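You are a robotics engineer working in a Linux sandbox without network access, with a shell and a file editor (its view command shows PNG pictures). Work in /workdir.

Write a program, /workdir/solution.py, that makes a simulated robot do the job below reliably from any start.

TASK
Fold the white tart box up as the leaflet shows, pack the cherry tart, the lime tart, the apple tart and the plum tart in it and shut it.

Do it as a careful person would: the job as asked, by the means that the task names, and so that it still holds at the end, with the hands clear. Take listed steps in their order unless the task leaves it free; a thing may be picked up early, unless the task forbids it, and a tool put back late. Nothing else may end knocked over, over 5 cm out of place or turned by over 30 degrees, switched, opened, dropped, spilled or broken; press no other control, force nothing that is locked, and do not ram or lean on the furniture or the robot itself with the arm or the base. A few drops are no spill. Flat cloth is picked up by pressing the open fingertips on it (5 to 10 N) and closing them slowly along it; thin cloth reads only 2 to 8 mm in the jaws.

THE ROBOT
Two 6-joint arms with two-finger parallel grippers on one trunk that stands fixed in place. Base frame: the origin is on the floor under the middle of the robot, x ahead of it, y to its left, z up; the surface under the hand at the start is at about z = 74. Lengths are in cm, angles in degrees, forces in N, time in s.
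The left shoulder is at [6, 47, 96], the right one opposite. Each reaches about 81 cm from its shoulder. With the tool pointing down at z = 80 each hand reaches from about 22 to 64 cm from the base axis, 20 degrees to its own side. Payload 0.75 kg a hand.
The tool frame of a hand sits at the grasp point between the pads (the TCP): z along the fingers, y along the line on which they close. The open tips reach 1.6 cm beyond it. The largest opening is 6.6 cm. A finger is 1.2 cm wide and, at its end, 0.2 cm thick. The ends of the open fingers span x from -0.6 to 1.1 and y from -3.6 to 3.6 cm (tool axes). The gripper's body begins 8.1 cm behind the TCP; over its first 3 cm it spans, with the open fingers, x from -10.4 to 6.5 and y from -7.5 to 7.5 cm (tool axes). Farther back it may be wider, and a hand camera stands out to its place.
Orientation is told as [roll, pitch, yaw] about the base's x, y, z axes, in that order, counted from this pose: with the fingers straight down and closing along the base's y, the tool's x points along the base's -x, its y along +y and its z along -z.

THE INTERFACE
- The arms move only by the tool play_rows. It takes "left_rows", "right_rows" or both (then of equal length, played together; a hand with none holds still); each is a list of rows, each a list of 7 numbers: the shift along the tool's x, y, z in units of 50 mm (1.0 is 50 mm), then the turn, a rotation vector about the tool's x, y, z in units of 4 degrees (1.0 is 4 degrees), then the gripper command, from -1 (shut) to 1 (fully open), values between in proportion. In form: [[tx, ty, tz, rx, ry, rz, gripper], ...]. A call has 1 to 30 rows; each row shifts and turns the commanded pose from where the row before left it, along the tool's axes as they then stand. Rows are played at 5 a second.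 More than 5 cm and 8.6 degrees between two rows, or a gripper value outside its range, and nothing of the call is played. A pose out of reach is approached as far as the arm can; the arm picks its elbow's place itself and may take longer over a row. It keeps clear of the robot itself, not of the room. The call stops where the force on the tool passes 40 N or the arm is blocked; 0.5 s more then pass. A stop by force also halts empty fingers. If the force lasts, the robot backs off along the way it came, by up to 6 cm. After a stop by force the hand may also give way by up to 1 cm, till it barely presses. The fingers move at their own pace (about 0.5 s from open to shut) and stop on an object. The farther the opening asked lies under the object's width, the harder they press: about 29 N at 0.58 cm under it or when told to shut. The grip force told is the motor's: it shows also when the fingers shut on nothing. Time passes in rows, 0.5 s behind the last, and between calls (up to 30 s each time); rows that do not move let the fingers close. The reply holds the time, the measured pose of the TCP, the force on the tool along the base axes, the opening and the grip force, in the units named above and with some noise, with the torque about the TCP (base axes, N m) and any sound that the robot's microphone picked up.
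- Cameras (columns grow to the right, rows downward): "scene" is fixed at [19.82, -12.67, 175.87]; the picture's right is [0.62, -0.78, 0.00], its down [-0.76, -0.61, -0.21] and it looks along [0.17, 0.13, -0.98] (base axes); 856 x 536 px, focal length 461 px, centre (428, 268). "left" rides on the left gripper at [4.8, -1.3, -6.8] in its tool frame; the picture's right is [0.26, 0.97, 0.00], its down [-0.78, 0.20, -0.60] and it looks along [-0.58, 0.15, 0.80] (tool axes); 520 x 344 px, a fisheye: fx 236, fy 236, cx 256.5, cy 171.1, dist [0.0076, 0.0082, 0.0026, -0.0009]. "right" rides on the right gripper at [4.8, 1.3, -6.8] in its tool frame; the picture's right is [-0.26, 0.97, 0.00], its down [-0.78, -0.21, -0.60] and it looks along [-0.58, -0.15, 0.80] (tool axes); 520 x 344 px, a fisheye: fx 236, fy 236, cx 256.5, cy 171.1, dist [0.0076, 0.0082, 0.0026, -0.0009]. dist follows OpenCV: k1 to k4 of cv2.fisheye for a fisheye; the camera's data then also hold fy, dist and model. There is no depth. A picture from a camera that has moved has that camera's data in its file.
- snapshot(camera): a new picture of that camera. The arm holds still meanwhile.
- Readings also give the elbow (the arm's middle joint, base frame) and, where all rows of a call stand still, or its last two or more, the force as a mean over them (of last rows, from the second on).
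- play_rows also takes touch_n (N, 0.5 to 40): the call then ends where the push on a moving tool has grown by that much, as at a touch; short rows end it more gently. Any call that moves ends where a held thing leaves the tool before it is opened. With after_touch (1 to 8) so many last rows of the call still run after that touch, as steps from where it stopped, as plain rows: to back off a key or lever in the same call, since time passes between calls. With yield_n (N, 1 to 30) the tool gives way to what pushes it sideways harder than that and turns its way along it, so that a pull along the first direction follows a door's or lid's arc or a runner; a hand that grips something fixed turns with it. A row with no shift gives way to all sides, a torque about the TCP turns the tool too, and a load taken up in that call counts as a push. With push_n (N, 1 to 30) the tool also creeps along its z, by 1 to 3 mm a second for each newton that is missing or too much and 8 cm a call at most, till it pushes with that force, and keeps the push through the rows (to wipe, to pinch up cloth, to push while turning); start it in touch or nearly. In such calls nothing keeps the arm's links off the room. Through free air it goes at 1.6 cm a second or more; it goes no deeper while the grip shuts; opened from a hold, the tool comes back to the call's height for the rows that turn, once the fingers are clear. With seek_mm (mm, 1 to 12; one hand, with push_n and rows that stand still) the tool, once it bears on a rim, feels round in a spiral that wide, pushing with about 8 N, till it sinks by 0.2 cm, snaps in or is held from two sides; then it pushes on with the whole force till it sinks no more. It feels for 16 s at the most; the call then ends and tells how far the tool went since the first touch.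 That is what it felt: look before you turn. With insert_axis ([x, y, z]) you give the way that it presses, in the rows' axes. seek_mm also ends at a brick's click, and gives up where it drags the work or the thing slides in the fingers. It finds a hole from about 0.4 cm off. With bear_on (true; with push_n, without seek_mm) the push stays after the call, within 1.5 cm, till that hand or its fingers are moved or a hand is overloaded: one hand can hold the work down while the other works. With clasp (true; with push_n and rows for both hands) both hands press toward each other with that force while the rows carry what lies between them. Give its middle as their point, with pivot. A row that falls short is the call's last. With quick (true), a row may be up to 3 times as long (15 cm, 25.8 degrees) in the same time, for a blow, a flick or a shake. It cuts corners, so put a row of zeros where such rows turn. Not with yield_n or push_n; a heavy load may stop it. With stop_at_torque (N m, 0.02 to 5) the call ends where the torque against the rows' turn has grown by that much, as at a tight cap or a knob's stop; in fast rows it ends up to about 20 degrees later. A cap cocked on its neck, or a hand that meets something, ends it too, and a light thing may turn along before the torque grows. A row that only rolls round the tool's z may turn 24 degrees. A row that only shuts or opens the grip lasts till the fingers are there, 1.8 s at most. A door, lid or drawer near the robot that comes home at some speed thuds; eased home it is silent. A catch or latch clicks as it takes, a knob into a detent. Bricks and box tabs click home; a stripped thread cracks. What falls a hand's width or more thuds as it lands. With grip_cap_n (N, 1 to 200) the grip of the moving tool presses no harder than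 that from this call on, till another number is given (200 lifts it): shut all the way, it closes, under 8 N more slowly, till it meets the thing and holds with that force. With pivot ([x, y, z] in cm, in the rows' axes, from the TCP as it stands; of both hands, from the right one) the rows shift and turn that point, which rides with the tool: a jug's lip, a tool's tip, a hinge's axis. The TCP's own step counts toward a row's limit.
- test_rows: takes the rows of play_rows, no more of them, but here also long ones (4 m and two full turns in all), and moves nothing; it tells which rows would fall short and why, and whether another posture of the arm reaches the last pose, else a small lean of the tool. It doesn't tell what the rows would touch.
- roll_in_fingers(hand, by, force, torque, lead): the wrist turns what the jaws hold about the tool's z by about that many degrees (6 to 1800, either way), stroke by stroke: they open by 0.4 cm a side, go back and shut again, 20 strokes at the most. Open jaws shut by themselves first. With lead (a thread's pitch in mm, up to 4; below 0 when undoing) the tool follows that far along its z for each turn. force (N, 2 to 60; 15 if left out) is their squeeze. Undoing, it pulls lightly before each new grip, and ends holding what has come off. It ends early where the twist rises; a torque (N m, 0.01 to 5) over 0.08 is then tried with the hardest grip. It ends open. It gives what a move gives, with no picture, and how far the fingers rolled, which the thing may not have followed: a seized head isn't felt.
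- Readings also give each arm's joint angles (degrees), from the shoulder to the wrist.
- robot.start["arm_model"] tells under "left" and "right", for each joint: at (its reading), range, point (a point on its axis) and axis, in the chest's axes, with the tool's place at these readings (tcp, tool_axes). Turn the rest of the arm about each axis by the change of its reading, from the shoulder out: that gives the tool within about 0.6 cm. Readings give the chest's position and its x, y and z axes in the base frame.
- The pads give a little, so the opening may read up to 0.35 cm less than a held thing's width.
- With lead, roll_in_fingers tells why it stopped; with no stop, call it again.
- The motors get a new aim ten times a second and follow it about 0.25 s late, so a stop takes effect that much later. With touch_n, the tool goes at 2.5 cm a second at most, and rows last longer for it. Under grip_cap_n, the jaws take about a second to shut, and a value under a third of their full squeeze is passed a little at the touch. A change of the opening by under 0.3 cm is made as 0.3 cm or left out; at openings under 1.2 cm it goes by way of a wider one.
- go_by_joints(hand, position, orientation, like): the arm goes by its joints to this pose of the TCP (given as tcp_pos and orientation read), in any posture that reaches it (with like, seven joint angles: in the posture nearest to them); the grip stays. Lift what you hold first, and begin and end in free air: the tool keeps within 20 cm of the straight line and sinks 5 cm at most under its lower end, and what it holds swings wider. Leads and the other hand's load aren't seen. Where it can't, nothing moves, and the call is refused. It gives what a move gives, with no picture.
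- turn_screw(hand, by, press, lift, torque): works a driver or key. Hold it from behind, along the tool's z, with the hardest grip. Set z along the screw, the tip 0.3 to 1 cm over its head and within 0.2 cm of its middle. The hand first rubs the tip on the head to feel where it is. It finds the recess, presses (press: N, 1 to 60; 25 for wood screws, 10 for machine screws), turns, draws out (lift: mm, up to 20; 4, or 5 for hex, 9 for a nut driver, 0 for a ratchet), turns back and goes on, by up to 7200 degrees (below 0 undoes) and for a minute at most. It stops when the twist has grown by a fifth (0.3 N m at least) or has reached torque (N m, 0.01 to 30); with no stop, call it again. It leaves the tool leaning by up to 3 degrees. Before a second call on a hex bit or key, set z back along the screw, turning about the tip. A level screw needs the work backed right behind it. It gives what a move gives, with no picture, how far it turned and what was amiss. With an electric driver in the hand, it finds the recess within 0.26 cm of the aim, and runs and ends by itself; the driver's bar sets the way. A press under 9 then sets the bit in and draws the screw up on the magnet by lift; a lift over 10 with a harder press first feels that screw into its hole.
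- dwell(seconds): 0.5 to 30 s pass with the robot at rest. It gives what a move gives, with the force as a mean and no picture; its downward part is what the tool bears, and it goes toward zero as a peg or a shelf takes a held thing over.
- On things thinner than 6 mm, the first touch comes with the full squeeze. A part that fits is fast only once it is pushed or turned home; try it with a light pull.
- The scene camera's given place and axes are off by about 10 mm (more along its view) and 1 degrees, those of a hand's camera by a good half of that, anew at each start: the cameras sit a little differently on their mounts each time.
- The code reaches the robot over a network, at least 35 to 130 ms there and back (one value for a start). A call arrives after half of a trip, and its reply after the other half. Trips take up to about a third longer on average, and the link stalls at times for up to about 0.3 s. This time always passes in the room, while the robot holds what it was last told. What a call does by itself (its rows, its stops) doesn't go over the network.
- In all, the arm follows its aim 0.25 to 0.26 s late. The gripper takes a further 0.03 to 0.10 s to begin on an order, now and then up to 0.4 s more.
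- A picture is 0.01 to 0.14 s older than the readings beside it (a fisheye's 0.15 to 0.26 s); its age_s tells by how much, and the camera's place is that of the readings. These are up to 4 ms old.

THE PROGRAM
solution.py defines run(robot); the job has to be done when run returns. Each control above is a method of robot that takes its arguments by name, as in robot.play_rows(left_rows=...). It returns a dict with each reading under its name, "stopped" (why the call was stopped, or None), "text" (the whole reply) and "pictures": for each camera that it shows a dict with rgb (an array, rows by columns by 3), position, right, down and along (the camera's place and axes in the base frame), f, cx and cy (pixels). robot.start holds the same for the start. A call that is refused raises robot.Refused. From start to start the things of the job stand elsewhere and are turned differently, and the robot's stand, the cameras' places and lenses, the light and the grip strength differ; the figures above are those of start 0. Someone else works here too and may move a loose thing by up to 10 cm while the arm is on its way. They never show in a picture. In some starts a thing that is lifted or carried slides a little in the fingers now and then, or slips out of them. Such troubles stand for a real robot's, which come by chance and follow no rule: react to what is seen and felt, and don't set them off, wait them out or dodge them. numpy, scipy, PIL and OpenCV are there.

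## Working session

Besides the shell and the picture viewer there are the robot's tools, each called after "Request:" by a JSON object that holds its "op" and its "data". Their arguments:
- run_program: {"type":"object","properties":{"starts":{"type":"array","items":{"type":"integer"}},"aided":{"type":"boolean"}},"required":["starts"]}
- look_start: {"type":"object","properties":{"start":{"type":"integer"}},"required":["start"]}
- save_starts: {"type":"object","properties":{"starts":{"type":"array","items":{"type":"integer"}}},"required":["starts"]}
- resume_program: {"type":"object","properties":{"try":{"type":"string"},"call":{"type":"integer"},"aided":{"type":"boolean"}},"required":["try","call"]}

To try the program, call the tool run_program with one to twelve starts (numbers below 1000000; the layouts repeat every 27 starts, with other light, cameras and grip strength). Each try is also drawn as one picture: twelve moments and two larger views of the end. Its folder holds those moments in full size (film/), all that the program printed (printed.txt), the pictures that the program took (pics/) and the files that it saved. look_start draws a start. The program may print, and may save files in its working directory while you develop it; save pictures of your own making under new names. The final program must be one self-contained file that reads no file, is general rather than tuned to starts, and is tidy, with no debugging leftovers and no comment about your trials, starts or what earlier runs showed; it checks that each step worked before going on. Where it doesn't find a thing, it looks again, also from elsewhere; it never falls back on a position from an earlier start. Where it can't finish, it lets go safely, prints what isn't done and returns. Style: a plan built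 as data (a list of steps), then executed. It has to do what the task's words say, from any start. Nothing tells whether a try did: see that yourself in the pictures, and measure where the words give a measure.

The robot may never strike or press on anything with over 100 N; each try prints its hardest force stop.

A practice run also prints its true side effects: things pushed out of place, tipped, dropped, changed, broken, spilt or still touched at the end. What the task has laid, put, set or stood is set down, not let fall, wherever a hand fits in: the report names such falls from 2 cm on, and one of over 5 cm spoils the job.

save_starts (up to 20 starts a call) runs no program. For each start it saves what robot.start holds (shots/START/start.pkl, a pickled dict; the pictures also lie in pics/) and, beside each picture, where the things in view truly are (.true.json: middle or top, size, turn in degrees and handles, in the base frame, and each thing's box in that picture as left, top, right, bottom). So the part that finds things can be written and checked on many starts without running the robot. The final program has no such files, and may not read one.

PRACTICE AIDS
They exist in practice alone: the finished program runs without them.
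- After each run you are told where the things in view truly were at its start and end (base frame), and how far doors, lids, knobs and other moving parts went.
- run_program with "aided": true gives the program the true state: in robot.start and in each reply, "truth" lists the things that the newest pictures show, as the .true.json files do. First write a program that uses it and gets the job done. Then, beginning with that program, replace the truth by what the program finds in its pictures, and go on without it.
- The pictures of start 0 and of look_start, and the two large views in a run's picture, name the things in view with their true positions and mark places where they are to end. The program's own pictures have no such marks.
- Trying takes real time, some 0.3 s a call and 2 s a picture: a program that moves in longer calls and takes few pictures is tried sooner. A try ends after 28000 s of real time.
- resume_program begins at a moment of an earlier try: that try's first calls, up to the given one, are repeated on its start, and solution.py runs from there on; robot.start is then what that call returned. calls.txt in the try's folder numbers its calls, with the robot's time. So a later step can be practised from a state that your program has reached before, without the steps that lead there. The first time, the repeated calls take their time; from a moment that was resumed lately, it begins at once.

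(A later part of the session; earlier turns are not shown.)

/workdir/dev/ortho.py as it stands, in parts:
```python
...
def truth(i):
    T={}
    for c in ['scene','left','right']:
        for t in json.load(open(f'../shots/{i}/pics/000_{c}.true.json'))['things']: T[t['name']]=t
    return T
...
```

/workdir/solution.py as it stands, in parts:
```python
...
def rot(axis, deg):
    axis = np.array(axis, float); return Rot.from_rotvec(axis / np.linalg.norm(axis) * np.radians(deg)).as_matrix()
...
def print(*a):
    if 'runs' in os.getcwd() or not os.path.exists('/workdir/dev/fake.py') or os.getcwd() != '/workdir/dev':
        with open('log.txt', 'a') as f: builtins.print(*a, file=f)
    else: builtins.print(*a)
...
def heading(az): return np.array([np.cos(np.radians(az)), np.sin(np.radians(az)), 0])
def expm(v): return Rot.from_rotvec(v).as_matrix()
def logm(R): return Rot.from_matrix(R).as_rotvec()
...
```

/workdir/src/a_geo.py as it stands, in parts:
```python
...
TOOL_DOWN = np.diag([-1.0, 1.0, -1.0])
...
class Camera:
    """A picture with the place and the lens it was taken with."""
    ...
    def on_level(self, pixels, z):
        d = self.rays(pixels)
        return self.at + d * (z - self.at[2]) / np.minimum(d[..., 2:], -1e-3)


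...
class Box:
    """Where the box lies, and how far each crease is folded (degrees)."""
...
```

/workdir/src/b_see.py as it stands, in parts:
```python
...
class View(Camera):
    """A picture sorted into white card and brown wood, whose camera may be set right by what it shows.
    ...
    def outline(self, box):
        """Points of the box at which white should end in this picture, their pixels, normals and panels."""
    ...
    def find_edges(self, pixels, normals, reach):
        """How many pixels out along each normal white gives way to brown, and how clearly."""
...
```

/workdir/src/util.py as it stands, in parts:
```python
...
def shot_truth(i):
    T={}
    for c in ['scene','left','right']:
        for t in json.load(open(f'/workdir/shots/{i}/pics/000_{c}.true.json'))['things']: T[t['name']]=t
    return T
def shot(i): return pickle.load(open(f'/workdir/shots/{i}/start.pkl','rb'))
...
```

```bash
cd /workdir/src; cat > c_arm.py <<'EOF'
from b_see import *  # dev


# ---------------------------------------------------------------- the arms

UPPER_ARM, FOREARM, HAND, CRANK = 30.59, 30.0, 19.97, 11.3
WIDE = 6.6
GIVE = np.radians(1) / np.array([1.2, 4.3, 3.2, 0.45, 1.2, 0.3]) / 100    # radians per N cm
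STICTION = np.radians([0.24, 0.52, 0.38, 0.15, 0.1, 0.25])
SHOULDER = {'left': np.array([6.0, 47.0, 96.0]), 'right': np.array([6.0, -47.0, 96.0])}
OTHER = {'left': 'right', 'right': 'left'}


def joints_for(side, p, R):
    """Waist, upper arm and forearm (both from upright), forearm roll, wrist pitch and wrist roll, in degrees."""
    wrist = p - HAND * R[:, 2] - SHOULDER[side]
    d = min(np.linalg.norm(wrist), UPPER_ARM + FOREARM - 0.01)
    waist = np.degrees(np.arctan2(wrist[1], wrist[0]))
    upper = np.degrees(np.arctan2(np.hypot(*wrist[:2]), wrist[2])
                       - np.arccos((UPPER_ARM ** 2 + d * d - FOREARM ** 2) / (2 * UPPER_ARM * d)))
    elbow = 180 - np.degrees(np.arccos((UPPER_ARM ** 2 + FOREARM ** 2 - d * d) / (2 * UPPER_ARM * FOREARM)))
    M = (rot(Z, waist) @ rot(Y, upper + elbow)).T @ R
    hand = np.degrees([np.arctan2(M[1, 2], M[0, 2]), np.arccos(np.clip(M[2, 2], -1, 1)), np.arctan2(M[2, 1], -M[2, 0])])
    return np.r_[waist, upper, elbow, hand]


def chain(side, q):
    """The tool's place and axes at these joint angles, and how it moves with each joint (cm, radians)."""
    p, R, axes = SHOULDER[side], np.eye(3), []
    for angle, axis, length in zip(q, (Z, Y, Y, Z, Y, Z), (0, UPPER_ARM, FOREARM, 0, 0, HAND)):
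        axes.append((R @ axis, p))
        R = R @ rot(axis, angle)
        p = p + length * R[:, 2]
    return p, R, np.array([np.r_[np.cross(axis, p - at), axis] for axis, at in axes]).T


def hand_spheres(p, R, width):
    """Balls that hold the hand: middles and radii. The first six are the ends of the fingers."""
    finger = ((1.2, 0.2, 0.5), (0, 0.4, 0.7), (-1.5, 0.7, 0.9), (-3, 1.0, 1.2), (-5, 1.4, 1.6), (-7, 1.7, 1.9))
    balls = [[0.35, s * (width / 2 + out), z, r] for z, out, r in finger for s in (-1, 1)]
    balls += [[0, y, -9.5, 1.9] for y in range(-6, 7, 2)]
    balls += [[0, 0, z, 3.6] for z in (-12, -15, -18, -21)]
    balls += [[-8, 0, -9.8, 2.8], [-5, 0, -11.5, 2.0], [4.8, 0, -8, 2.2], [4.5, 0, -10, 2.2]]
    balls = np.array(balls)
    return p + balls[:, :3] @ R.T, balls[:, 3]


def hand_gap(one, two):
    (P, r), (Q, s) = hand_spheres(*one), hand_spheres(*two)
    return (np.linalg.norm(P[:, None] - Q, axis=2) - r[:, None] - s).min()


def ease(side, p, R):
    """How far this pose lies inside the arm's limits, in about centimetres; below zero it is not to be used."""
    q = joints_for(side, p, R)
    reach = np.linalg.norm(p - HAND * R[:, 2] - SHOULDER[side])
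    middles, radii = hand_spheres(p, R, WIDE)
    return min(59.6 - reach, (80 - q[1]) / 3, (123 - q[4]) / 3, (q[4] - 12) / 3, (170 - abs(q[5])) / 3,
               (168 - abs(q[3])) / 3, (middles[:, 0] - radii).min() - 12)


class Pose:
    """A point `tip` of the tool (tool axes) is to be at `point`, pushing on the room with `push` (N)."""

    def __init__(self, point, R, tip=(0, 0, 1.6), width=None, push=(0, 0, 0), rows=1, swing=False):
        self.R, self.tip, self.push = R, np.array(tip, float), np.array(push, float)
        self.p = np.array(point, float) - R @ self.tip
        self.width, self.rows, self.swing = width, rows, swing


class Arm:
    """One arm: turns poses in the room into rows, allowing for its soft joints and for what its readings miss."""

    def __init__(self, side, reply):
        self.side = side
        self.width = WIDE
        self.slack = np.zeros(6)
        self.read(reply)
        self.restart()

    def read(self, reply):
        self.p = np.array(reply[self.side + '_tcp_pos'], float)
        self.R = Rotation.from_euler('xyz', reply[self.side + '_orientation'], degrees=True).as_matrix() @ TOOL_DOWN
        self.opening = reply[self.side + '_width']
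        self.force = np.array(reply[self.side + '_wrist_force'], float)
        self.torque = np.array(reply[self.side + '_torque'], float)

    def error(self, q, R):
        return np.zeros(6)

    def true_pose(self):
        error = self.error(joints_for(self.side, self.p, self.R), self.R)
        return self.p + error[:3], expm(error[3:]) @ self.R

    def restart(self):
        """Go on from where the arm is read to be."""
        self.aim = self.p, self.R
        self.want = self.true_pose()
        self.push = np.zeros(3)

    def route(self, poses, step, turn):
        """One (place, axes, opening, tip, push) for each row on the way through these poses."""
        (p0, R0), push0, width, way = self.want, self.push, self.width, []
        for pose in poses:
            width = width if pose.width is None else pose.width
            a, b = p0 + R0 @ pose.tip, pose.p + pose.R @ pose.tip
            if pose.swing:
                q0, q1 = joints_for(self.side, p0, R0), joints_for(self.side, pose.p, pose.R)
                marks = [chain(self.side, q0 + (q1 - q0) * t)[:2] for t in np.linspace(0, 1, 7)]
                marks = [(p + R @ pose.tip, R) for p, R in marks]
                for (point, _), z in zip(marks, np.linspace(a[2], b[2], 7)):
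                    point[2] = max(point[2], z)
                marks[0], marks[-1] = (a, R0), (b, pose.R)
            else:
                marks = [(a, R0), (b, pose.R)]
            legs = [(a, b - a, Ra, logm(Ra.T @ Rb)) for (a, Ra), (b, Rb) in zip(marks, marks[1:])]
            needs = np.cumsum([0] + [max(np.linalg.norm(d) / step, np.degrees(np.linalg.norm(r)) / turn, 1e-6)
                                     for _, d, _, r in legs])
            count = max(pose.rows, int(np.ceil(needs[-1])))
            for share in np.arange(1, count + 1) / count:
                at = np.interp(share * needs[-1], needs, np.arange(len(needs)))
                k = min(int(at), len(legs) - 1)
                start, shift, R, turned = legs[k]
                R = R @ expm(turned * (at - k))
                way.append((start + shift * (at - k) - R @ pose.tip, R, width, pose.tip,
                            push0 + (pose.push - push0) * share))
            p0, R0, push0 = pose.p, pose.R, pose.push
        return way

    def row(self, p, R, width, tip, push):
        """The row that takes the tool to this pose."""
        q = joints_for(self.side, p, R)
        self.slack = np.clip(self.slack + (q - joints_for(self.side, *self.want)) / 0.12, -1, 1)
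        self.want, self.push, self.width = (p, R), push, width
        J = chain(self.side, q)[2]
        lead = J @ (GIVE * (J.T @ np.r_[push, np.cross(R @ tip, push)]) + STICTION * self.slack) - self.error(q, R)
        at, axes = self.aim
        shift, turn = axes.T @ (p + lead[:3] - at), np.degrees(logm(axes.T @ expm(lead[3:]) @ R))
        over = max(1, np.linalg.norm(shift) / 4.95, np.linalg.norm(turn) / 8.5)
        shift, turn = shift / over, turn / over
        self.aim = at + axes @ shift, axes @ expm(np.radians(turn))
        return [float(v) for v in (*shift / 5, *turn / 4, np.clip(2 * width / WIDE - 1, -1, 1))]


class Arms:
    """Both arms of the robot."""

    def __init__(self, robot):
        self.robot = robot
        self.arm = {side: Arm(side, robot.start) for side in SHOULDER}

    def __getitem__(self, side):
        return self.arm[side]

    def go(self, poses, step=3.5, turn=7.0, rest=0, **options):
        """Move the hands named in `poses` through their poses together. False if the move was stopped."""
        ways = {side: self[side].route(way, step, turn) for side, way in poses.items()}
        count = max(len(way) for way in ways.values()) + rest
        for first in range(0, count, 30):
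            span = range(first, min(first + 30, count))
            rows = {side + '_rows': [self[side].row(*way[min(i, len(way) - 1)]) for i in span]
                    for side, way in ways.items()}
            reply = self.robot.play_rows(**rows, **options)
            for arm in self.arm.values():
                arm.read(reply)
            if reply['stopped']:
                for side in ways:
                    self[side].restart()
                return False
        return True
EOF
cat > z_dev.py <<'EOF'


# ================================================================ dev harness
import os, pickle, builtins, time, json
np.set_printoptions(precision=2, suppress=True, linewidth=220)
DRY = os.getcwd().startswith('/workdir/src')
def log(*a):
    if DRY: builtins.print(*a)
    else:
        with open('log.txt', 'a') as f: builtins.print(*a, file=f)
def start_no():
    try: return int(os.getcwd().split('start')[-1])
    except Exception: return int(os.environ.get('START', 0))
NAMES = {'front':'front wall','rim':'wall top','inner':'inner wall','back':'back wall','lid':'lid','flap':'lid flap',
 'side+':'left side','side-':'right side','wing+':'left lid wing','wing-':'right lid wing',
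 'front ear+':'left front ear','front ear-':'right front ear','back ear+':'left back ear','back ear-':'right back ear'}
class Spy:
    """logs every call"""
    def __init__(s, robot, n=0):
        s.r = robot; s.start = robot.start; s.n = n; s.Refused = getattr(robot, 'Refused', Exception); s.last = robot.start; s.truth = {}; s.frame = None
        s.note(robot.start)
    def note(s, r):
        s.seen = {t['name']: t for t in r.get('truth') or []}; s.truth.update(s.seen)
    def play_rows(s, **k):
        r = s.r.play_rows(**k); s.n += 1; s.last = r
        extra = [l for l in r['text'].split('\n') if not l.startswith(('clock', 'left_', 'right_', 'chest', 'left joints', 'right joints', 'stops so'))]
        if extra: log('   !!', extra)
        return r
    def snapshot(s, camera):
        r = s.r.snapshot(camera=camera); s.n += 1; s.last = r; s.note(r)
        if s.seen:
            b = s.seen.get('white tart box')
            log(f'   [{s.n}] {camera} TRUTH', b and (b['centre'], b['yaw'] % 360 - 180, b['tilt']),
                {k: s.seen['white tart box ' + v]['now'] for k, v in NAMES.items() if abs(s.seen.get('white tart box ' + v, {'now': 0})['now']) > .9})
        if not DRY:
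            with open('snaps.pkl', 'ab') as f: pickle.dump((s.n, camera, {k: v for k, v in r.items() if k not in ('text', 'arm_model')}), f)
        return r
    def __getattr__(s, name):
        def call(**k):
            r = getattr(s.r, name)(**k); s.n += 1; s.last = r; return r
        return call
_go = Arms.go
def spy_go(self, poses, step=3.5, turn=7.0, rest=0, **options):
    spy = self.robot
    ways = {h: self[h].route(poses[h], step, turn) if h in poses else [(*self[h].want, self[h].width, 0, 0)] for h in SHOULDER}
    n = max(map(len, ways.values()))
    g = min((hand_gap(*(w[min(i, len(w) - 1)][:3] for w in ways.values())), i) for i in range(n))
    if g[0] < 1.5: log('   !!GAP', spy.n + 1, np.round(g, 1))
    for h in poses:
        e = min((ease(h, *w[:2]), i) for i, w in enumerate(ways[h]))
        if e[0] < 0: log('   !!EASE', spy.n + 1, h, np.round(e, 1), joints_for(h, *ways[h][e[1]][:2]))
        f = min((lambda P, r: (P[6:, 2] - r[6:]).min() - 74)(*hand_spheres(*w[:3])) for w in ways[h])
        if f < .5: log('   !!FLOOR', spy.n + 1, h, round(f, 1))
    ok = _go(self, poses, step, turn, rest, **options)
    box = spy.frame() if spy.frame else Box(0, 0, 0); B, c = box.R, box.point(0, 0)
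    for h in poses:
        a = self[h]; tip = poses[h][-1].tip; p, R = a.true_pose(); w = poses[h][-1]
        f = lambda p, R: B.T @ (p + R @ tip - c)
        log(f"[{spy.n}] t={spy.last['clock']:.0f} {h[0]} want {f(w.p, w.R)} off {f(p, R) - f(w.p, w.R)} r {(B.T @ np.degrees(logm(R @ w.R.T))).round(1)} F {(B.T @ a.force).round(0)} T {(B.T @ a.torque)} w {a.opening} gf {spy.last[h + '_finger_force']}")
    return ok
Arms.go = spy_go
EOF
cat > fake.py <<'EOF'
import sys, os, pickle, json, numpy as np
N=int(sys.argv[1]) if len(sys.argv)>1 else 0; os.environ['START']=str(N)
sys.path.insert(0,'/workdir')
import solution as S
from scipy.spatial.transform import Rotation as Rot
from util import *
class Fake:
    Refused=RuntimeError
    def __init__(s):
        s.start=shot(N%27); s.start['truth']=list(shot_truth(N%27).values()); s.cur=dict(s.start); s.cur['text']='clock'; s.rows=0
    def play_rows(s,**k):
        for h in('left','right'):
            p,R=np.array(s.cur[h+'_tcp_pos']),Rot.from_euler('xyz',s.cur[h+'_orientation'],degrees=True).as_matrix()@S.TOOL_DOWN
            for r in k.get(h+'_rows',[]):
                assert np.linalg.norm(r[:3])<=1.0 and np.linalg.norm(r[3:6])*4<=8.6
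                p=p+R@np.array(r[:3])*5; R=R@Rot.from_rotvec(np.radians(np.array(r[3:6])*4)).as_matrix(); s.cur[h+'_width']=round((r[6]+1)*3.3,2)
            s.cur[h+'_tcp_pos'],s.cur[h+'_orientation']=p,Rot.from_matrix(R@S.TOOL_DOWN).as_euler('xyz',degrees=True)
        s.cur['clock']+=.6+.2*max(len(k.get(h+'_rows',[])) for h in('left','right'))
        return dict(s.cur)
    def dwell(s,seconds): return dict(s.cur)
    def snapshot(s,camera): return dict(s.cur)
F=Fake(); S.run(F); print('!! sim time',F.cur['clock'])
EOF
cat > mk.sh <<'EOF'
#!/bin/bash
# mk.sh EXP START : library + harness + experiment -> solution.py, then a dry run
cd /workdir/src; cat [a-y]_*.py z_dev.py $1 | grep -v '# dev$' > ../solution.py; [ -n "$2" ] && python3 fake.py $2 | grep -e '!!' -e Error; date
EOF
chmod +x mk.sh
cat > x1.py <<'EOF'
def run(robot):
    spy = Spy(robot); arms = Arms(spy); rng = np.random.default_rng(1)
    b = spy.truth['white tart box']; box = Box(*b['centre'][:2], b['yaw'] + 180)
    park = {h: Pose([24, 40 * s, 100], rot(Z, 0) @ TOOL_DOWN, swing=True, width=WIDE) for h, s in (('left', 1), ('right', -1))}
    arms.go({h: [park[h]] for h in park}); spy.snapshot('scene')
    for h in ('left', 'right'):
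        P = []
        while len(P) < 24:
            R = rot(heading(rng.uniform(0, 360)), rng.choice([0, 12, 25, 40])) @ rot(Z, rng.uniform(0, 360)) @ TOOL_DOWN
            pose = Pose(box.point(rng.uniform(-12, 12), rng.uniform(-28, 18), rng.uniform(5, 12)), R, swing=True, width=rng.choice([6.6, 6.6, 6.6, 0, 3.3]))
            at = pose.p + R @ [4.8, 0, -6.8]; d = R @ [-.7, 0, .7]; hit = box.R.T @ (at + d * (74 - at[2]) / min(d[2], -.01) - box.point(0, 0))
            if ease(h, pose.p, R) > 1 and abs(hit[0]) < 12 and -24 < hit[1] < 12 and d[2] < -.5 and pose.p[0] > 30: P.append(pose)
        P.sort(key=lambda p: joints_for(h, p.p, p.R)[5])
        for pose in P:
            arms.go({h: [pose]}, rest=2); spy.snapshot(h)
        arms.go({h: [park[h]]})
EOF
./mk.sh x1.py 19; ./mk.sh x1.py 3;  ./mk.sh x1.py 10
```

```text
!! sim time 130.6
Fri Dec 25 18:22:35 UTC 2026
!! sim time 124.79999999999998
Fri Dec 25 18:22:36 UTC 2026
!! sim time 128.6
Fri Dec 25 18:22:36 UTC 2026
```

Request:
{"op": "run_program", "data": {"starts": [19,3,10,26], "aided": true}}

```text
start 19: the program ran to its end; ended at 138 s after 101 calls; force stops 0; side effects: none; picture: runs/024_start19/film.png
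truly, at the start (base frame, cm): white tart box middle [46.2, 0.7, 74.1], turned 179.0 degrees; cherry tart middle [32.0, 30.9, 74.9], turned 63.0 degrees; white tart box inside top [46.2, 0.5, 74.3], turned 179.0 degrees; lime tart middle [30.0, -32.7, 74.9], turned 111.0 degrees; apple tart middle [50.0, 27.5, 74.9], turned 12.0 degrees; plum tart middle [62.6, -31.4, 74.9], turned 45.0 degrees; white tart box right back ear middle [35.3, -9.8, 74.1], turned to 0.0 degrees (shut 90.0, open 0.0); white tart box right front ear middle [35.7, 11.7, 74.1], turned to -0.0 degrees (shut 90.0, open 0.0); white tart box right lid wing middle [36.1, -20.4, 74.1], turned to 0.0 degrees (shut 90.0, open 0.0); white tart box back wall middle [46.0, -10.0, 74.1], turned to -0.0 degrees (shut 90.0, open 0.0); white tart box right side middle [35.5, 0.9, 74.1], turned to -0.0 degrees (shut 90.0, open 0.0); white tart box lid middle [45.7, -20.2, 74.1], turned to 0.0 degrees (shut 90.0, open 0.0); white tart box inner wall middle [46.6, 17.1, 74.1], turned to 0.0 degrees (shut 90.0, open 0.0); white tart box wall top middle [46.5, 14.3, 74.1], turned to -0.0 degrees (shut 90.0, open 0.0); white tart box front wall middle [46.4, 11.4, 74.1], turned to -0.0 degrees (shut 90.0, open 0.0); white tart box lid flap middle [45.5, -30.0, 74.1], turned to 0.0 degrees (shut 90.0, open 0.0)
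truly, at the end (base frame, cm): white tart box middle [46.2, 0.7, 74.1], turned 179.0 degrees; cherry tart middle [32.0, 30.9, 74.9], turned 63.0 degrees; white tart box inside top [46.2, 0.5, 74.3], turned 179.0 degrees; lime tart middle [30.0, -32.7, 74.9], turned 111.0 degrees; apple tart middle [50.0, 27.5, 74.9], turned 12.0 degrees; plum tart middle [62.6, -31.4, 74.9], turned 45.0 degrees; hand wheel middle [30.3, 44.8, 75.7], turned -90.0 degrees; drain bung middle [41.8, 42.0, 77.1], turned -90.0 degrees; basket handle middle [50.0, -46.8, 80.6], turned 0.0 degrees; press spindle middle [47.8, 42.0, 78.3], turned -90.0 degrees; spindle holder middle [44.8, 42.0, 75.2], turned -90.0 degrees; basket handle middle [50.0, -51.2, 80.6], turned 0.0 degrees; white tart box right lid wing middle [36.1, -20.4, 74.1], turned to 0.0 degrees (shut 90.0, open 0.0); white tart box lid flap middle [45.5, -30.0, 74.1], turned to 0.0 degrees (shut 90.0, open 0.0); handle holder middle [50.0, -49.0, 75.1], turned 0.0 degrees; white tart box lid middle [45.7, -20.2, 74.1], turned to 0.0 degrees (shut 90.0, open 0.0)
truly, parts that move: white tart box right back ear turns from 90 (shut) to 0 (open) degrees: 0 at the start, 0 to 0 on the way, 0 at the end; white tart box right front ear turns from 90 (shut) to 0 (open) degrees: -0 at the start, -0 to -0 on the way, -0 at the end; white tart box right lid wing turns from 90 (shut) to 0 (open) degrees: 0 at the start, 0 to 0 on the way, 0 at the end; white tart box back wall turns from 90 (shut) to 0 (open) degrees: -0 at the start, -0 to -0 on the way, -0 at the end; white tart box right side turns from 90 (shut) to 0 (open) degrees: -0 at the start, -0 to -0 on the way, -0 at the end; white tart box lid turns from 90 (shut)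 to 0 (open) degrees: 0 at the start, 0 to 0 on the way, 0 at the end; white tart box inner wall turns from 90 (shut) to 0 (open) degrees: 0 at the start, 0 to 0 on the way, 0 at the end; white tart box wall top turns from 90 (shut) to 0 (open) degrees: -0 at the start, -0 to -0 on the way, -0 at the end

start 3: the program ran to its end; ended at 130 s after 101 calls; force stops 0; side effects: none; picture: runs/024_start3/film.png
truly, at the start (base frame, cm): white tart box middle [41.6, 5.5, 74.1], turned 166.0 degrees; cherry tart middle [39.0, 33.4, 74.9], turned 62.0 degrees; white tart box inside top [41.5, 5.3, 74.3], turned 166.0 degrees; lime tart middle [47.4, -30.0, 74.9], turned 151.0 degrees; apple tart middle [65.1, 19.4, 74.9], turned 47.0 degrees; plum tart middle [56.6, -31.3, 74.9], turned 171.0 degrees; white tart box right front ear middle [33.8, 18.5, 74.1], turned to -0.0 degrees (shut 90.0, open 0.0); white tart box wall top middle [44.8, 18.7, 74.1], turned to -0.0 degrees (shut 90.0, open 0.0); white tart box front wall middle [44.1, 15.9, 74.1], turned to -0.0 degrees (shut 90.0, open 0.0); white tart box inner wall middle [45.5, 21.5, 74.1], turned to -0.0 degrees (shut 90.0, open 0.0); white tart box lid middle [36.5, -14.8, 74.1], turned to 0.0 degrees (shut 90.0, open 0.0); white tart box right side middle [31.2, 8.1, 74.1], turned to -0.0 degrees (shut 90.0, open 0.0); white tart box right lid wing middle [27.1, -12.8, 74.1], turned to 0.0 degrees (shut 90.0, open 0.0); white tart box back wall middle [39.0, -4.9, 74.1], turned to -0.0 degrees (shut 90.0, open 0.0); white tart box right back ear middle [28.6, -2.3, 74.1], turned to 0.0 degrees (shut 90.0, open 0.0); white tart box lid flap middle [34.2, -24.3, 74.1], turned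 to 0.0 degrees (shut 90.0, open 0.0)
truly, at the end (base frame, cm): white tart box middle [41.6, 5.5, 74.1], turned 166.0 degrees; cherry tart middle [39.0, 33.4, 74.9], turned 62.0 degrees; white tart box inside top [41.5, 5.3, 74.3], turned 166.0 degrees; lime tart middle [47.4, -30.0, 74.9], turned 151.0 degrees; apple tart middle [65.1, 19.4, 74.9], turned 47.0 degrees; plum tart middle [56.6, -31.3, 74.9], turned 171.0 degrees; hand wheel middle [30.3, 44.8, 75.7], turned -90.0 degrees; drain bung middle [41.8, 42.0, 77.1], turned -90.0 degrees; thumb nut middle [27.3, 55.5, 74.7], turned -90.0 degrees; press spindle middle [47.8, 42.0, 78.3], turned -90.0 degrees; basket handle middle [50.0, -46.8, 80.6], turned 0.0 degrees; white tart box lid flap middle [34.2, -24.3, 74.1], turned to 0.0 degrees (shut 90.0, open 0.0); spindle holder middle [44.8, 42.0, 75.2], turned -90.0 degrees; basket handle middle [50.0, -51.2, 80.6], turned 0.0 degrees; pressing plate middle [44.8, 53.0, 79.5], turned -90.0 degrees; white tart box right front ear middle [33.8, 18.5, 74.1], turned to -0.0 degrees (shut 90.0, open 0.0)
truly, parts that move: white tart box right front ear turns from 90 (shut) to 0 (open) degrees: -0 at the start, -0 to -0 on the way, -0 at the end; white tart box wall top turns from 90 (shut) to 0 (open) degrees: -0 at the start, -0 to -0 on the way, -0 at the end; white tart box front wall turns from 90 (shut) to 0 (open) degrees: -0 at the start, -0 to -0 on the way, -0 at the end; white tart box inner wall turns from 90 (shut) to 0 (open) degrees: -0 at the start, -0 to -0 on the way, -0 at the end; white tart box lid turns from 90 (shut) to 0 (open) degrees: 0 at the start, 0 to 0 on the way, 0 at the end; white tart box right side turns from 90 (shut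) to 0 (open) degrees: -0 at the start, -0 to -0 on the way, -0 at the end; white tart box right lid wing turns from 90 (shut) to 0 (open) degrees: 0 at the start, 0 to 0 on the way, 0 at the end; white tart box back wall turns from 90 (shut) to 0 (open) degrees: -0 at the start, -0 to -0 on the way, -0 at the end

start 10: the program ran to its end; ended at 130 s after 102 calls; force stops 0; side effects: none; picture: runs/024_start10/film.png
truly, at the start (base frame, cm): white tart box middle [39.6, -1.8, 74.1], turned -154.0 degrees; cherry tart middle [32.8, 33.5, 74.9], turned -168.0 degrees; white tart box inside top [39.7, -1.9, 74.3], turned -154.0 degrees; lime tart middle [35.7, -34.5, 74.9], turned -86.0 degrees; apple tart middle [44.4, 29.8, 74.9], turned 101.0 degrees; plum tart middle [55.6, -37.2, 74.9], turned 95.0 degrees; white tart box right back ear middle [34.6, -16.0, 74.1], turned to 0.0 degrees (shut 90.0, open 0.0); white tart box inner wall middle [32.5, 13.1, 74.1], turned to 0.0 degrees (shut 90.0, open 0.0); white tart box wall top middle [33.7, 10.5, 74.1], turned to -0.0 degrees (shut 90.0, open 0.0); white tart box right side middle [30.0, -6.4, 74.1], turned to -0.0 degrees (shut 90.0, open 0.0); white tart box front wall middle [35.0, 7.9, 74.1], turned to -0.0 degrees (shut 90.0, open 0.0); white tart box back wall middle [44.3, -11.4, 74.1], turned to -0.0 degrees (shut 90.0, open 0.0); white tart box left front ear middle [44.6, 12.6, 74.1], turned to -0.0 degrees (shut 90.0, open 0.0); white tart box right lid wing middle [40.1, -25.1, 74.1], turned to 0.0 degrees (shut 90.0, open 0.0); white tart box right front ear middle [25.3, 3.3, 74.1], turned to -0.0 degrees (shut 90.0, open 0.0); white tart box lid middle [48.6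, -20.6, 74.1], turned to 0.0 degrees (shut 90.0, open 0.0)
truly, at the end (base frame, cm): white tart box middle [39.6, -1.8, 74.1], turned -154.0 degrees; cherry tart middle [32.8, 33.5, 74.9], turned -168.0 degrees; white tart box inside top [39.7, -1.9, 74.3], turned -154.0 degrees; lime tart middle [35.7, -34.5, 74.9], turned -86.0 degrees; apple tart middle [44.4, 29.8, 74.9], turned 101.0 degrees; plum tart middle [55.6, -37.2, 74.9], turned 95.0 degrees; hand wheel middle [35.3, 44.8, 75.7], turned -90.0 degrees; thumb nut middle [32.3, 55.5, 74.7], turned -90.0 degrees; drain bung middle [46.8, 42.0, 77.1], turned -90.0 degrees; thumb nut middle [39.3, 55.5, 74.7], turned -90.0 degrees; white tart box right lid wing middle [40.1, -25.1, 74.1], turned to 0.0 degrees (shut 90.0, open 0.0); basket handle middle [55.0, -46.8, 80.6], turned 0.0 degrees; press spindle middle [52.8, 42.0, 78.3], turned -90.0 degrees; spindle holder middle [49.8, 42.0, 75.2], turned -90.0 degrees; basket handle middle [55.0, -51.2, 80.6], turned 0.0 degrees; white tart box right back ear middle [34.6, -16.0, 74.1], turned to 0.0 degrees (shut 90.0, open 0.0)
truly, parts that move: white tart box right back ear turns from 90 (shut) to 0 (open) degrees: 0 at the start, 0 to 0 on the way, 0 at the end; white tart box inner wall turns from 90 (shut) to 0 (open) degrees: 0 at the start, 0 to 0 on the way, 0 at the end; white tart box wall top turns from 90 (shut) to 0 (open) degrees: -0 at the start, -0 to -0 on the way, -0 at the end; white tart box right side turns from 90 (shut) to 0 (open) degrees: -0 at the start, -0 to -0 on the way, -0 at the end; white tart box front wall turns from 90 (shut) to 0 (open) degrees: -0 at the start, -0 to -0 on the way, -0 at the end; white tart box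 back wall turns from 90 (shut) to 0 (open) degrees: -0 at the start, -0 to -0 on the way, -0 at the end; white tart box left front ear turns from 90 (shut) to 0 (open) degrees: -0 at the start, -0 to -0 on the way, -0 at the end; white tart box right lid wing turns from 90 (shut) to 0 (open) degrees: 0 at the start, 0 to 0 on the way, 0 at the end

start 26: the program ran to its end; ended at 130 s after 101 calls; force stops 0; side effects: none; picture: runs/024_start26/film.png
truly, at the start (base frame, cm): white tart box middle [41.9, -0.5, 74.1], turned 158.0 degrees; cherry tart middle [40.4, 25.7, 74.9], turned 100.0 degrees; white tart box inside top [41.8, -0.6, 74.3], turned 158.0 degrees; lime tart middle [38.1, -38.6, 74.9], turned -127.0 degrees; apple tart middle [48.7, 24.2, 74.9], turned 91.0 degrees; plum tart middle [47.0, -37.2, 74.9], turned 24.0 degrees; white tart box lid middle [34.0, -19.8, 74.1], turned to 0.0 degrees (shut 90.0, open 0.0); white tart box left lid wing middle [42.8, -23.8, 74.1], turned to 0.0 degrees (shut 90.0, open 0.0); white tart box back wall middle [37.8, -10.4, 74.1], turned to -0.0 degrees (shut 90.0, open 0.0); white tart box right front ear middle [36.0, 13.5, 74.1], turned to -0.0 degrees (shut 90.0, open 0.0); white tart box left back ear middle [47.7, -14.4, 74.1], turned to 0.0 degrees (shut 90.0, open 0.0); white tart box lid flap middle [30.3, -28.9, 74.1], turned to 0.0 degrees (shut 90.0, open 0.0); white tart box right lid wing middle [24.9, -16.5, 74.1], turned to 0.0 degrees (shut 90.0, open 0.0); white tart box right side middle [31.9, 3.6, 74.1], turned to -0.0 degrees (shut 90.0, open 0.0); white tart box front wall middle [45.9, 9.5, 74.1], turned to -0.0 degrees (shut 90.0, open 0.0); white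 tart box right back ear middle [27.9, -6.3, 74.1], turned to 0.0 degrees (shut 90.0, open 0.0)
truly, at the end (base frame, cm): white tart box middle [41.9, -0.5, 74.1], turned 158.0 degrees; cherry tart middle [39.0, 30.6, 74.9], turned 106.0 degrees; white tart box inside top [41.8, -0.6, 74.3], turned 158.0 degrees; lime tart middle [38.1, -38.6, 74.9], turned -127.0 degrees; apple tart middle [48.7, 24.2, 74.9], turned 91.0 degrees; plum tart middle [47.0, -37.2, 74.9], turned 24.0 degrees; hand wheel middle [35.3, 39.8, 75.7], turned -90.0 degrees; thumb nut middle [32.3, 50.5, 74.7], turned -90.0 degrees; white tart box lid flap middle [30.3, -28.9, 74.1], turned to 0.0 degrees (shut 90.0, open 0.0); thumb nut middle [39.3, 50.5, 74.7], turned -90.0 degrees; drain bung middle [46.8, 37.0, 77.1], turned -90.0 degrees; white tart box lid middle [34.0, -19.8, 74.1], turned to 0.0 degrees (shut 90.0, open 0.0); pressing plate middle [49.8, 48.0, 79.5], turned -90.0 degrees; white tart box right lid wing middle [24.9, -16.5, 74.1], turned to 0.0 degrees (shut 90.0, open 0.0); press spindle middle [52.8, 37.0, 78.3], turned -90.0 degrees; spindle holder middle [49.8, 37.0, 75.2], turned -90.0 degrees
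truly, parts that move: white tart box lid turns from 90 (shut) to 0 (open) degrees: 0 at the start, 0 to 0 on the way, 0 at the end; white tart box left lid wing turns from 90 (shut) to 0 (open) degrees: 0 at the start, 0 to 0 on the way, 0 at the end; white tart box back wall turns from 90 (shut) to 0 (open) degrees: -0 at the start, -0 to -0 on the way, -0 at the end; white tart box right front ear turns from 90 (shut) to 0 (open) degrees: -0 at the start, -0 to -0 on the way, -0 at the end; white tart box left back ear turns from 90 (shut) to 0 (open) degrees: 0 at the start, 0 to 0 on the way, 0 at the end; white tart box lid flap turns from 90 (shut) to 0 (open) degrees: 0 at the start, 0 to 0 on the way, 0 at the end; white tart box right lid wing turns from 90 (shut) to 0 (open) degrees: 0 at the start, 0 to 0 on the way, 0 at the end; white tart box right side turns from 90 (shut) to 0 (open) degrees: -0 at the start, -0 to -0 on the way, -0 at the end
```

```bash
cd /workdir/src; cat >> util.py <<'EOF'
def snaps(run):
    run=sorted(glob.glob(f'/workdir/runs/{run}*'))[-1]; out=[]
    with open(run+'/snaps.pkl','rb') as f:
        while True:
            try: out.append(pickle.load(f))
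            except EOFError: return out
def true_flat(T):
    """x,y,yaw from the parts' centres of a flat blank"""
    c=np.array(T['white tart box']['centre'][:2]); A=[];B=[]
    for n,uv in (('lid flap',(0,-30.7)),('lid',(0,-20.9)),('inner wall',(0,16.45)),('wall top',(0,13.6)),('front wall',(0,10.72)),('back wall',(0,-10.72)),('left side',(10.72,0)),('right side',(-10.72,0)),('',(0,0))):
        t=T.get(('white tart box '+n).strip())
        if t: A.append(uv); B.append(t['centre'][:2])
    A=np.array(A,float);B=np.array(B); a=A-A.mean(0); b=B-B.mean(0)
    th=np.arctan2((a[:,0]*b[:,1]-a[:,1]*b[:,0]).sum(),(a*b).sum()); R=np.array([[np.cos(th),-np.sin(th)],[np.sin(th),np.cos(th)]])
    return (*(B.mean(0)-R@A.mean(0)),np.degrees(th))
EOF
cat > t3.py <<'EOF'
from c_arm import *
from util import *
D={}; res={}
for st in (19,3,10,26):
    S=snaps(f'024_start{st}'); T={}
    for n,c,r in S:
        for t in r['truth']: T[t['name']]=t
    box=Box(*true_flat(T))
    for n,c,r in S:
        if c=='scene': continue
        a=Arm(c,r); v=View(r['pictures'][c],a.p,(1.5,5))
        b,sh=fit(box,[v],dict(place=1e-3,yaw=1e-3),reaches=(40,30,20,14,9,6,4,3,3,3))
        P,px,nn,o=v.outline(box); off,cl=v.find_edges(px,nn,6)
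        uv=(P-box.point(0,0))@box.R; sc=np.linalg.norm(v.on_level(px+nn,74.3)-v.on_level(px,74.3),axis=1)
        for p,d,k,s in zip(uv,off,cl,sc):
            if k and s<.13 and sh>.7: res.setdefault((round(abs(p[0]),2),round(p[1],2)),[]).append((d-v.correction[6])*s)
        D.setdefault((st,c),[]).append((joints_for(c,a.p,a.R),a.p,a.R,v.correction,sh,cl.sum(),r[c+'_width']))
pickle.dump(D,open('cal.pkl','wb'))
for q,p,R,c,sh,n,w in D[19,'left']: print(q.round(0),c[:3],np.degrees(c[3:6]),'tool',R.T@c[:3],R.T@np.degrees(c[3:6]),round(c[6],1),round(sh,2),n)
print(' '.join(f'{k[0]},{k[1]}:{np.median(v):.2f}' for k,v in sorted(res.items(),key=lambda kv:(kv[0][1],kv[0][0])) if len(v)>15 and abs(np.median(v))>.045))
EOF
python3 t3.py
```

```text
Traceback (most recent call last):
  File "/workdir/src/t3.py", line 11, in <module>
    a=Arm(c,r); v=View(r['pictures'][c],a.p,(1.5,5))
  File "/workdir/src/c_arm.py", line 78, in __init__
    self.read(reply)
    ~~~~~~~~~^^^^^^^
  File "/workdir/src/c_arm.py", line 82, in read
    self.p = np.array(reply[self.side + '_tcp_pos'], float)
                      ~~~~~^^^^^^^^^^^^^^^^^^^^^^^^
KeyError: 'left_tcp_pos'
```

```bash
cd /workdir/src; python3 - <<'EOF'
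from util import *
S=snaps('024_start19'); print(S[1][2].keys()); print(S[1][2]['pictures']['left'].keys())
EOF
head -5 ../runs/024_start19/log.txt; cat ../runs/024_start19/pics/004_left.json | head -c 1000; ls ../runs/024_start19/pics | head
```

```text
dict_keys(['stopped', 'taken', 'truth', 'pictures'])
dict_keys(['position', 'right', 'down', 'along', 'f', 'cx', 'cy', 'fy', 'dist', 'model', 'age_s', 'rgb'])
[1] t=2 l want [24. 40. 26.] off [ 0.07 -0.15  0.21] r [-0.7 -0.2 -0.1] F [ 2. -3.  2.] T [0.09 0.04 0.05] w 6.6 gf 0.0
[1] t=2 r want [ 24. -40.  26.] off [-0.06  0.27  0.07] r [ 0.7 -0.2  0.2] F [3. 2. 3.] T [-0.07  0.09 -0.05] w 6.6 gf 0.1
   [2] scene TRUTH ([46.2, 0.7, 74.1], -1.0, 0) {}
[3] t=7 l want [48.86  6.17  5.91] off [ 0.03 -0.04 -0.45] r [ 0.2  0.4 -0. ] F [-10.   7.   2.] T [ 0.04 -0.08 -0.12] w 0.0 gf 23.2
   [4] left TRUTH ([46.2, 0.7, 74.1], -1.0, 0) {}
{"position": [55.3, 7.5, 86.64], "right": [-0.6075, -0.4951, 0.6211], "down": [-0.376, 0.868, 0.3242], "along": [-0.6996, -0.0366, -0.7135], "f": 236.0, "cx": 256.5, "cy": 171.1, "fy": 236.0, "dist": [0.0076, 0.0082, 0.0026, -0.0009], "model": "fisheye", "age_s": 0.212}000_left.json
000_left.png
000_right.json
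000_right.png
000_scene.json
000_scene.png
002_scene.json
002_scene.png
004_left.json
004_left.png
```

```bash
cd /workdir/src; python3 - <<'EOF'
s=open('t3.py').read()
s=s.replace("a=Arm(c,r); v=View","a=arm_of(st,c,r['pictures'][c],'024'); v=View").replace(",r[c+'_width']))",",0))")
s=s.replace("D={};","""def arm_of(st,c,pic,run):
    s0=shot(st); a=Arm(c,s0); c0=Camera(s0['pictures'][c]); c1=Camera(pic)
    mR=a.R.T@c0.R; mp=a.R.T@(c0.at-a.p); a.R=c1.R@mR.T; a.p=c1.at-a.R@mp; return a
D={};""")
open('t3.py','w').write(s)
EOF
python3 t3.py
```

```text
[ -30.   74.   33.  -41.   78. -138.] [1.58 0.09 1.97] [-3.27  2.03  1.08] tool [ 1.41 -0.15 -2.09] [-3.    2.5  -0.84] 0.2 0.82 118
[-36.  57.  59. -45.  52. -63.] [0.75 0.23 2.13] [-2.96  3.1   1.84] tool [ 0.58 -1.2  -1.83] [ 0.89  3.29 -3.18] 0.1 0.67 142
[-43.  38.  90. -54.  39. -56.] [ 0.71 -0.02  2.04] [-2.36  3.2   2.34] tool [ 0.72 -1.26 -1.6 ] [ 0.72  2.69 -3.68] 0.3 0.79 200
[-48.  56.  56.  -0.  68. -54.] [-0.64 -0.33  1.28] [-1.3   3.96  2.78] tool [ 0.68 -0.26 -1.28] [ 0.92  4.08 -2.76] 0.3 0.83 105
[-50.  46.  74.  -6.  50. -48.] [-0.62 -0.02  1.16] [-0.95  3.54  3.07] tool [ 0.56 -0.23 -1.17] [ 0.71  2.9  -3.73] 0.1 0.85 174
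[-55.  64.  42.   0.  74. -46.] [-0.78  0.06  1.15] [-1.05  3.94  2.16] tool [ 0.78 -0.06 -1.14] [ 1.69  3.74 -2.12] -0.1 0.89 189
[-56.  66.  29.  -2.  73. -35.] [-0.77  0.36  0.92] [-0.69  3.85  1.58] tool [ 0.72 -0.07 -1.03] [ 1.71  3.1  -2.3 ] -0.2 0.88 219
[-51.  38.  95. -57.  16. -33.] [0.22 0.26 1.4 ] [-1.68  3.11  2.92] tool [-0.09 -0.81 -1.19] [ 0.4   0.94 -4.47] 0.3 0.87 177
[-61.  60.  52.   6.  58. -11.] [-0.81  0.87  0.63] [-0.26  3.31  2.79] tool [ 1.04 -0.07 -0.85] [ 2.22  1.97 -3.16] 0.3 0.83 139
[-41.  67.  32.  -0.  81.  31.] [-0.68  0.81  1.17] [-1.66  3.07  1.91] tool [ 1.   -0.39 -1.16] [ 3.45 -0.59 -1.88] -0.1 0.72 160
[-51.  69.  30.  -0.  82.  36.] [-0.51  0.96  1.04] [-1.01  3.14  1.85] tool [ 0.99 -0.47 -1.03] [ 3.2  -0.87 -1.82] -0.2 0.85 129
[-39.  66.  41. -23.  85.  40.] [-0.09  0.81  1.68] [-1.91  2.8   1.91] tool [ 0.64 -0.6  -1.65] [ 3.04 -1.85 -1.57] 0.0 0.71 166
[-46.  38.  90.  -0.  52.  42.] [-0.62  1.1   1.14] [-1.05  2.63  3.58] tool [ 1.13 -0.57 -1.13] [ 2.69 -0.94 -3.57] 0.2 0.81 256
[-54.  52.  65.  13.  63.  63.] [-0.16  1.33  0.96] [-0.73  3.06  3.04] tool [ 1.21 -0.76 -0.83] [ 2.74 -1.97 -2.78] -0.1 0.7 159
[-32.  70.  32.  -0.  79.  86.] [0.01 1.46 1.3 ] [-2.78  2.18  1.93] tool [ 1.29 -0.69 -1.29] [ 0.63 -3.5  -1.89] 0.8 0.86 116
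[-61.  56.  57.  20.  31.  97.] [1.01 1.92 0.48] [-0.68  2.64  3.03] tool [ 1.52 -1.43 -0.77] [ 1.15 -0.79 -3.83] 0.1 0.84 105
[-35.  55.  60. -13.  61.  99.] [0.36 1.32 1.09] [-2.37  2.52  2.49] tool [ 1.03 -0.43 -1.35] [-0.   -3.18 -2.83] 0.2 0.78 175
[-42.  52.  66.  -0.  63. 103.] [0.41 1.16 1.07] [-1.82  2.72  2.83] tool [ 1.   -0.73 -1.06] [ 0.06 -3.31 -2.78] 0.1 0.7 188
[-29.  60.  45.  -8.  85. 108.] [0.47 1.17 1.29] [-2.84  2.28  1.86] tool [ 0.91 -0.68 -1.4 ] [-0.72 -3.81 -1.29] 0.4 0.84 219
[-34.  51.  62.   3.  43. 113.] [0.38 1.65 0.85] [-2.44  2.39  2.57] tool [ 1.38 -0.88 -0.96] [-0.17 -2.17 -3.68] 0.3 0.78 169
[-57.  48.  79.  52.  31. 127.] [0.94 1.33 0.94] [-0.96  2.3   3.88] tool [ 0.17 -1.82 -0.42] [ 0.24 -2.23 -4.03] 0.1 0.65 141
[-43.  54.  66.  -6.  36. 136.] [0.91 1.59 0.87] [-2.06  2.65  2.97] tool [ 1.29 -1.14 -1.07] [-0.97 -1.57 -4.08] -0.0 0.77 170
[-50.  59.  51.   8.  61. 140.] [0.82 0.92 0.96] [-1.63  3.12  2.38] tool [ 0.77 -1.08 -0.83] [-1.77 -2.65 -2.82] 0.1 0.87 153
[-58.  70.  32.  40.  66. 155.] [0.49 0.65 0.59] [-1.27  3.15  2.48] tool [ 0.02 -1.   -0.07] [-2.14 -2.75 -2.36] 0.1 0.78 169
6.13,-32.44:0.05 7.65,-28.25:0.14 12.1,-18.66:-0.06 11.94,-18.15:-0.14 11.61,-17.65:-0.07 10.61,-16.21:0.07 10.24,-15.84:0.17 9.86,-15.46:0.21 9.49,-15.09:0.23 9.02,-14.73:0.27 9.03,-14.73:0.25 8.48,-14.4:0.28 7.92,-14.07:0.07 7.93,-14.07:0.10 7.65,-13.5:0.12 12.32,-13.5:-0.08 7.9,-13.25:0.15 12.58,-13.0:-0.08 12.82,-12.5:-0.07 13.07,-12.0:-0.07 13.08,-12.0:-0.10 13.2,-11.47:-0.08 13.2,-10.9:-0.08 13.2,-10.34:-0.08 13.2,-9.78:-0.08 13.2,-9.21:-0.08 13.2,-8.65:-0.09 13.2,-8.08:-0.07 13.2,8.08:-0.07 13.2,8.65:-0.07 13.2,9.21:-0.06 13.2,9.78:-0.06 13.2,10.34:-0.05 13.2,10.9:-0.05 13.2,11.47:-0.05 8.45,13.48:-0.07 2.79,18.95:0.05 3.29,18.95:0.27 3.8,18.95:0.27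 4.31,18.95:0.26 4.81,18.95:0.25 5.32,18.95:0.25 5.83,18.95:0.25 6.84,18.95:-0.07 7.35,18.95:-0.07
```

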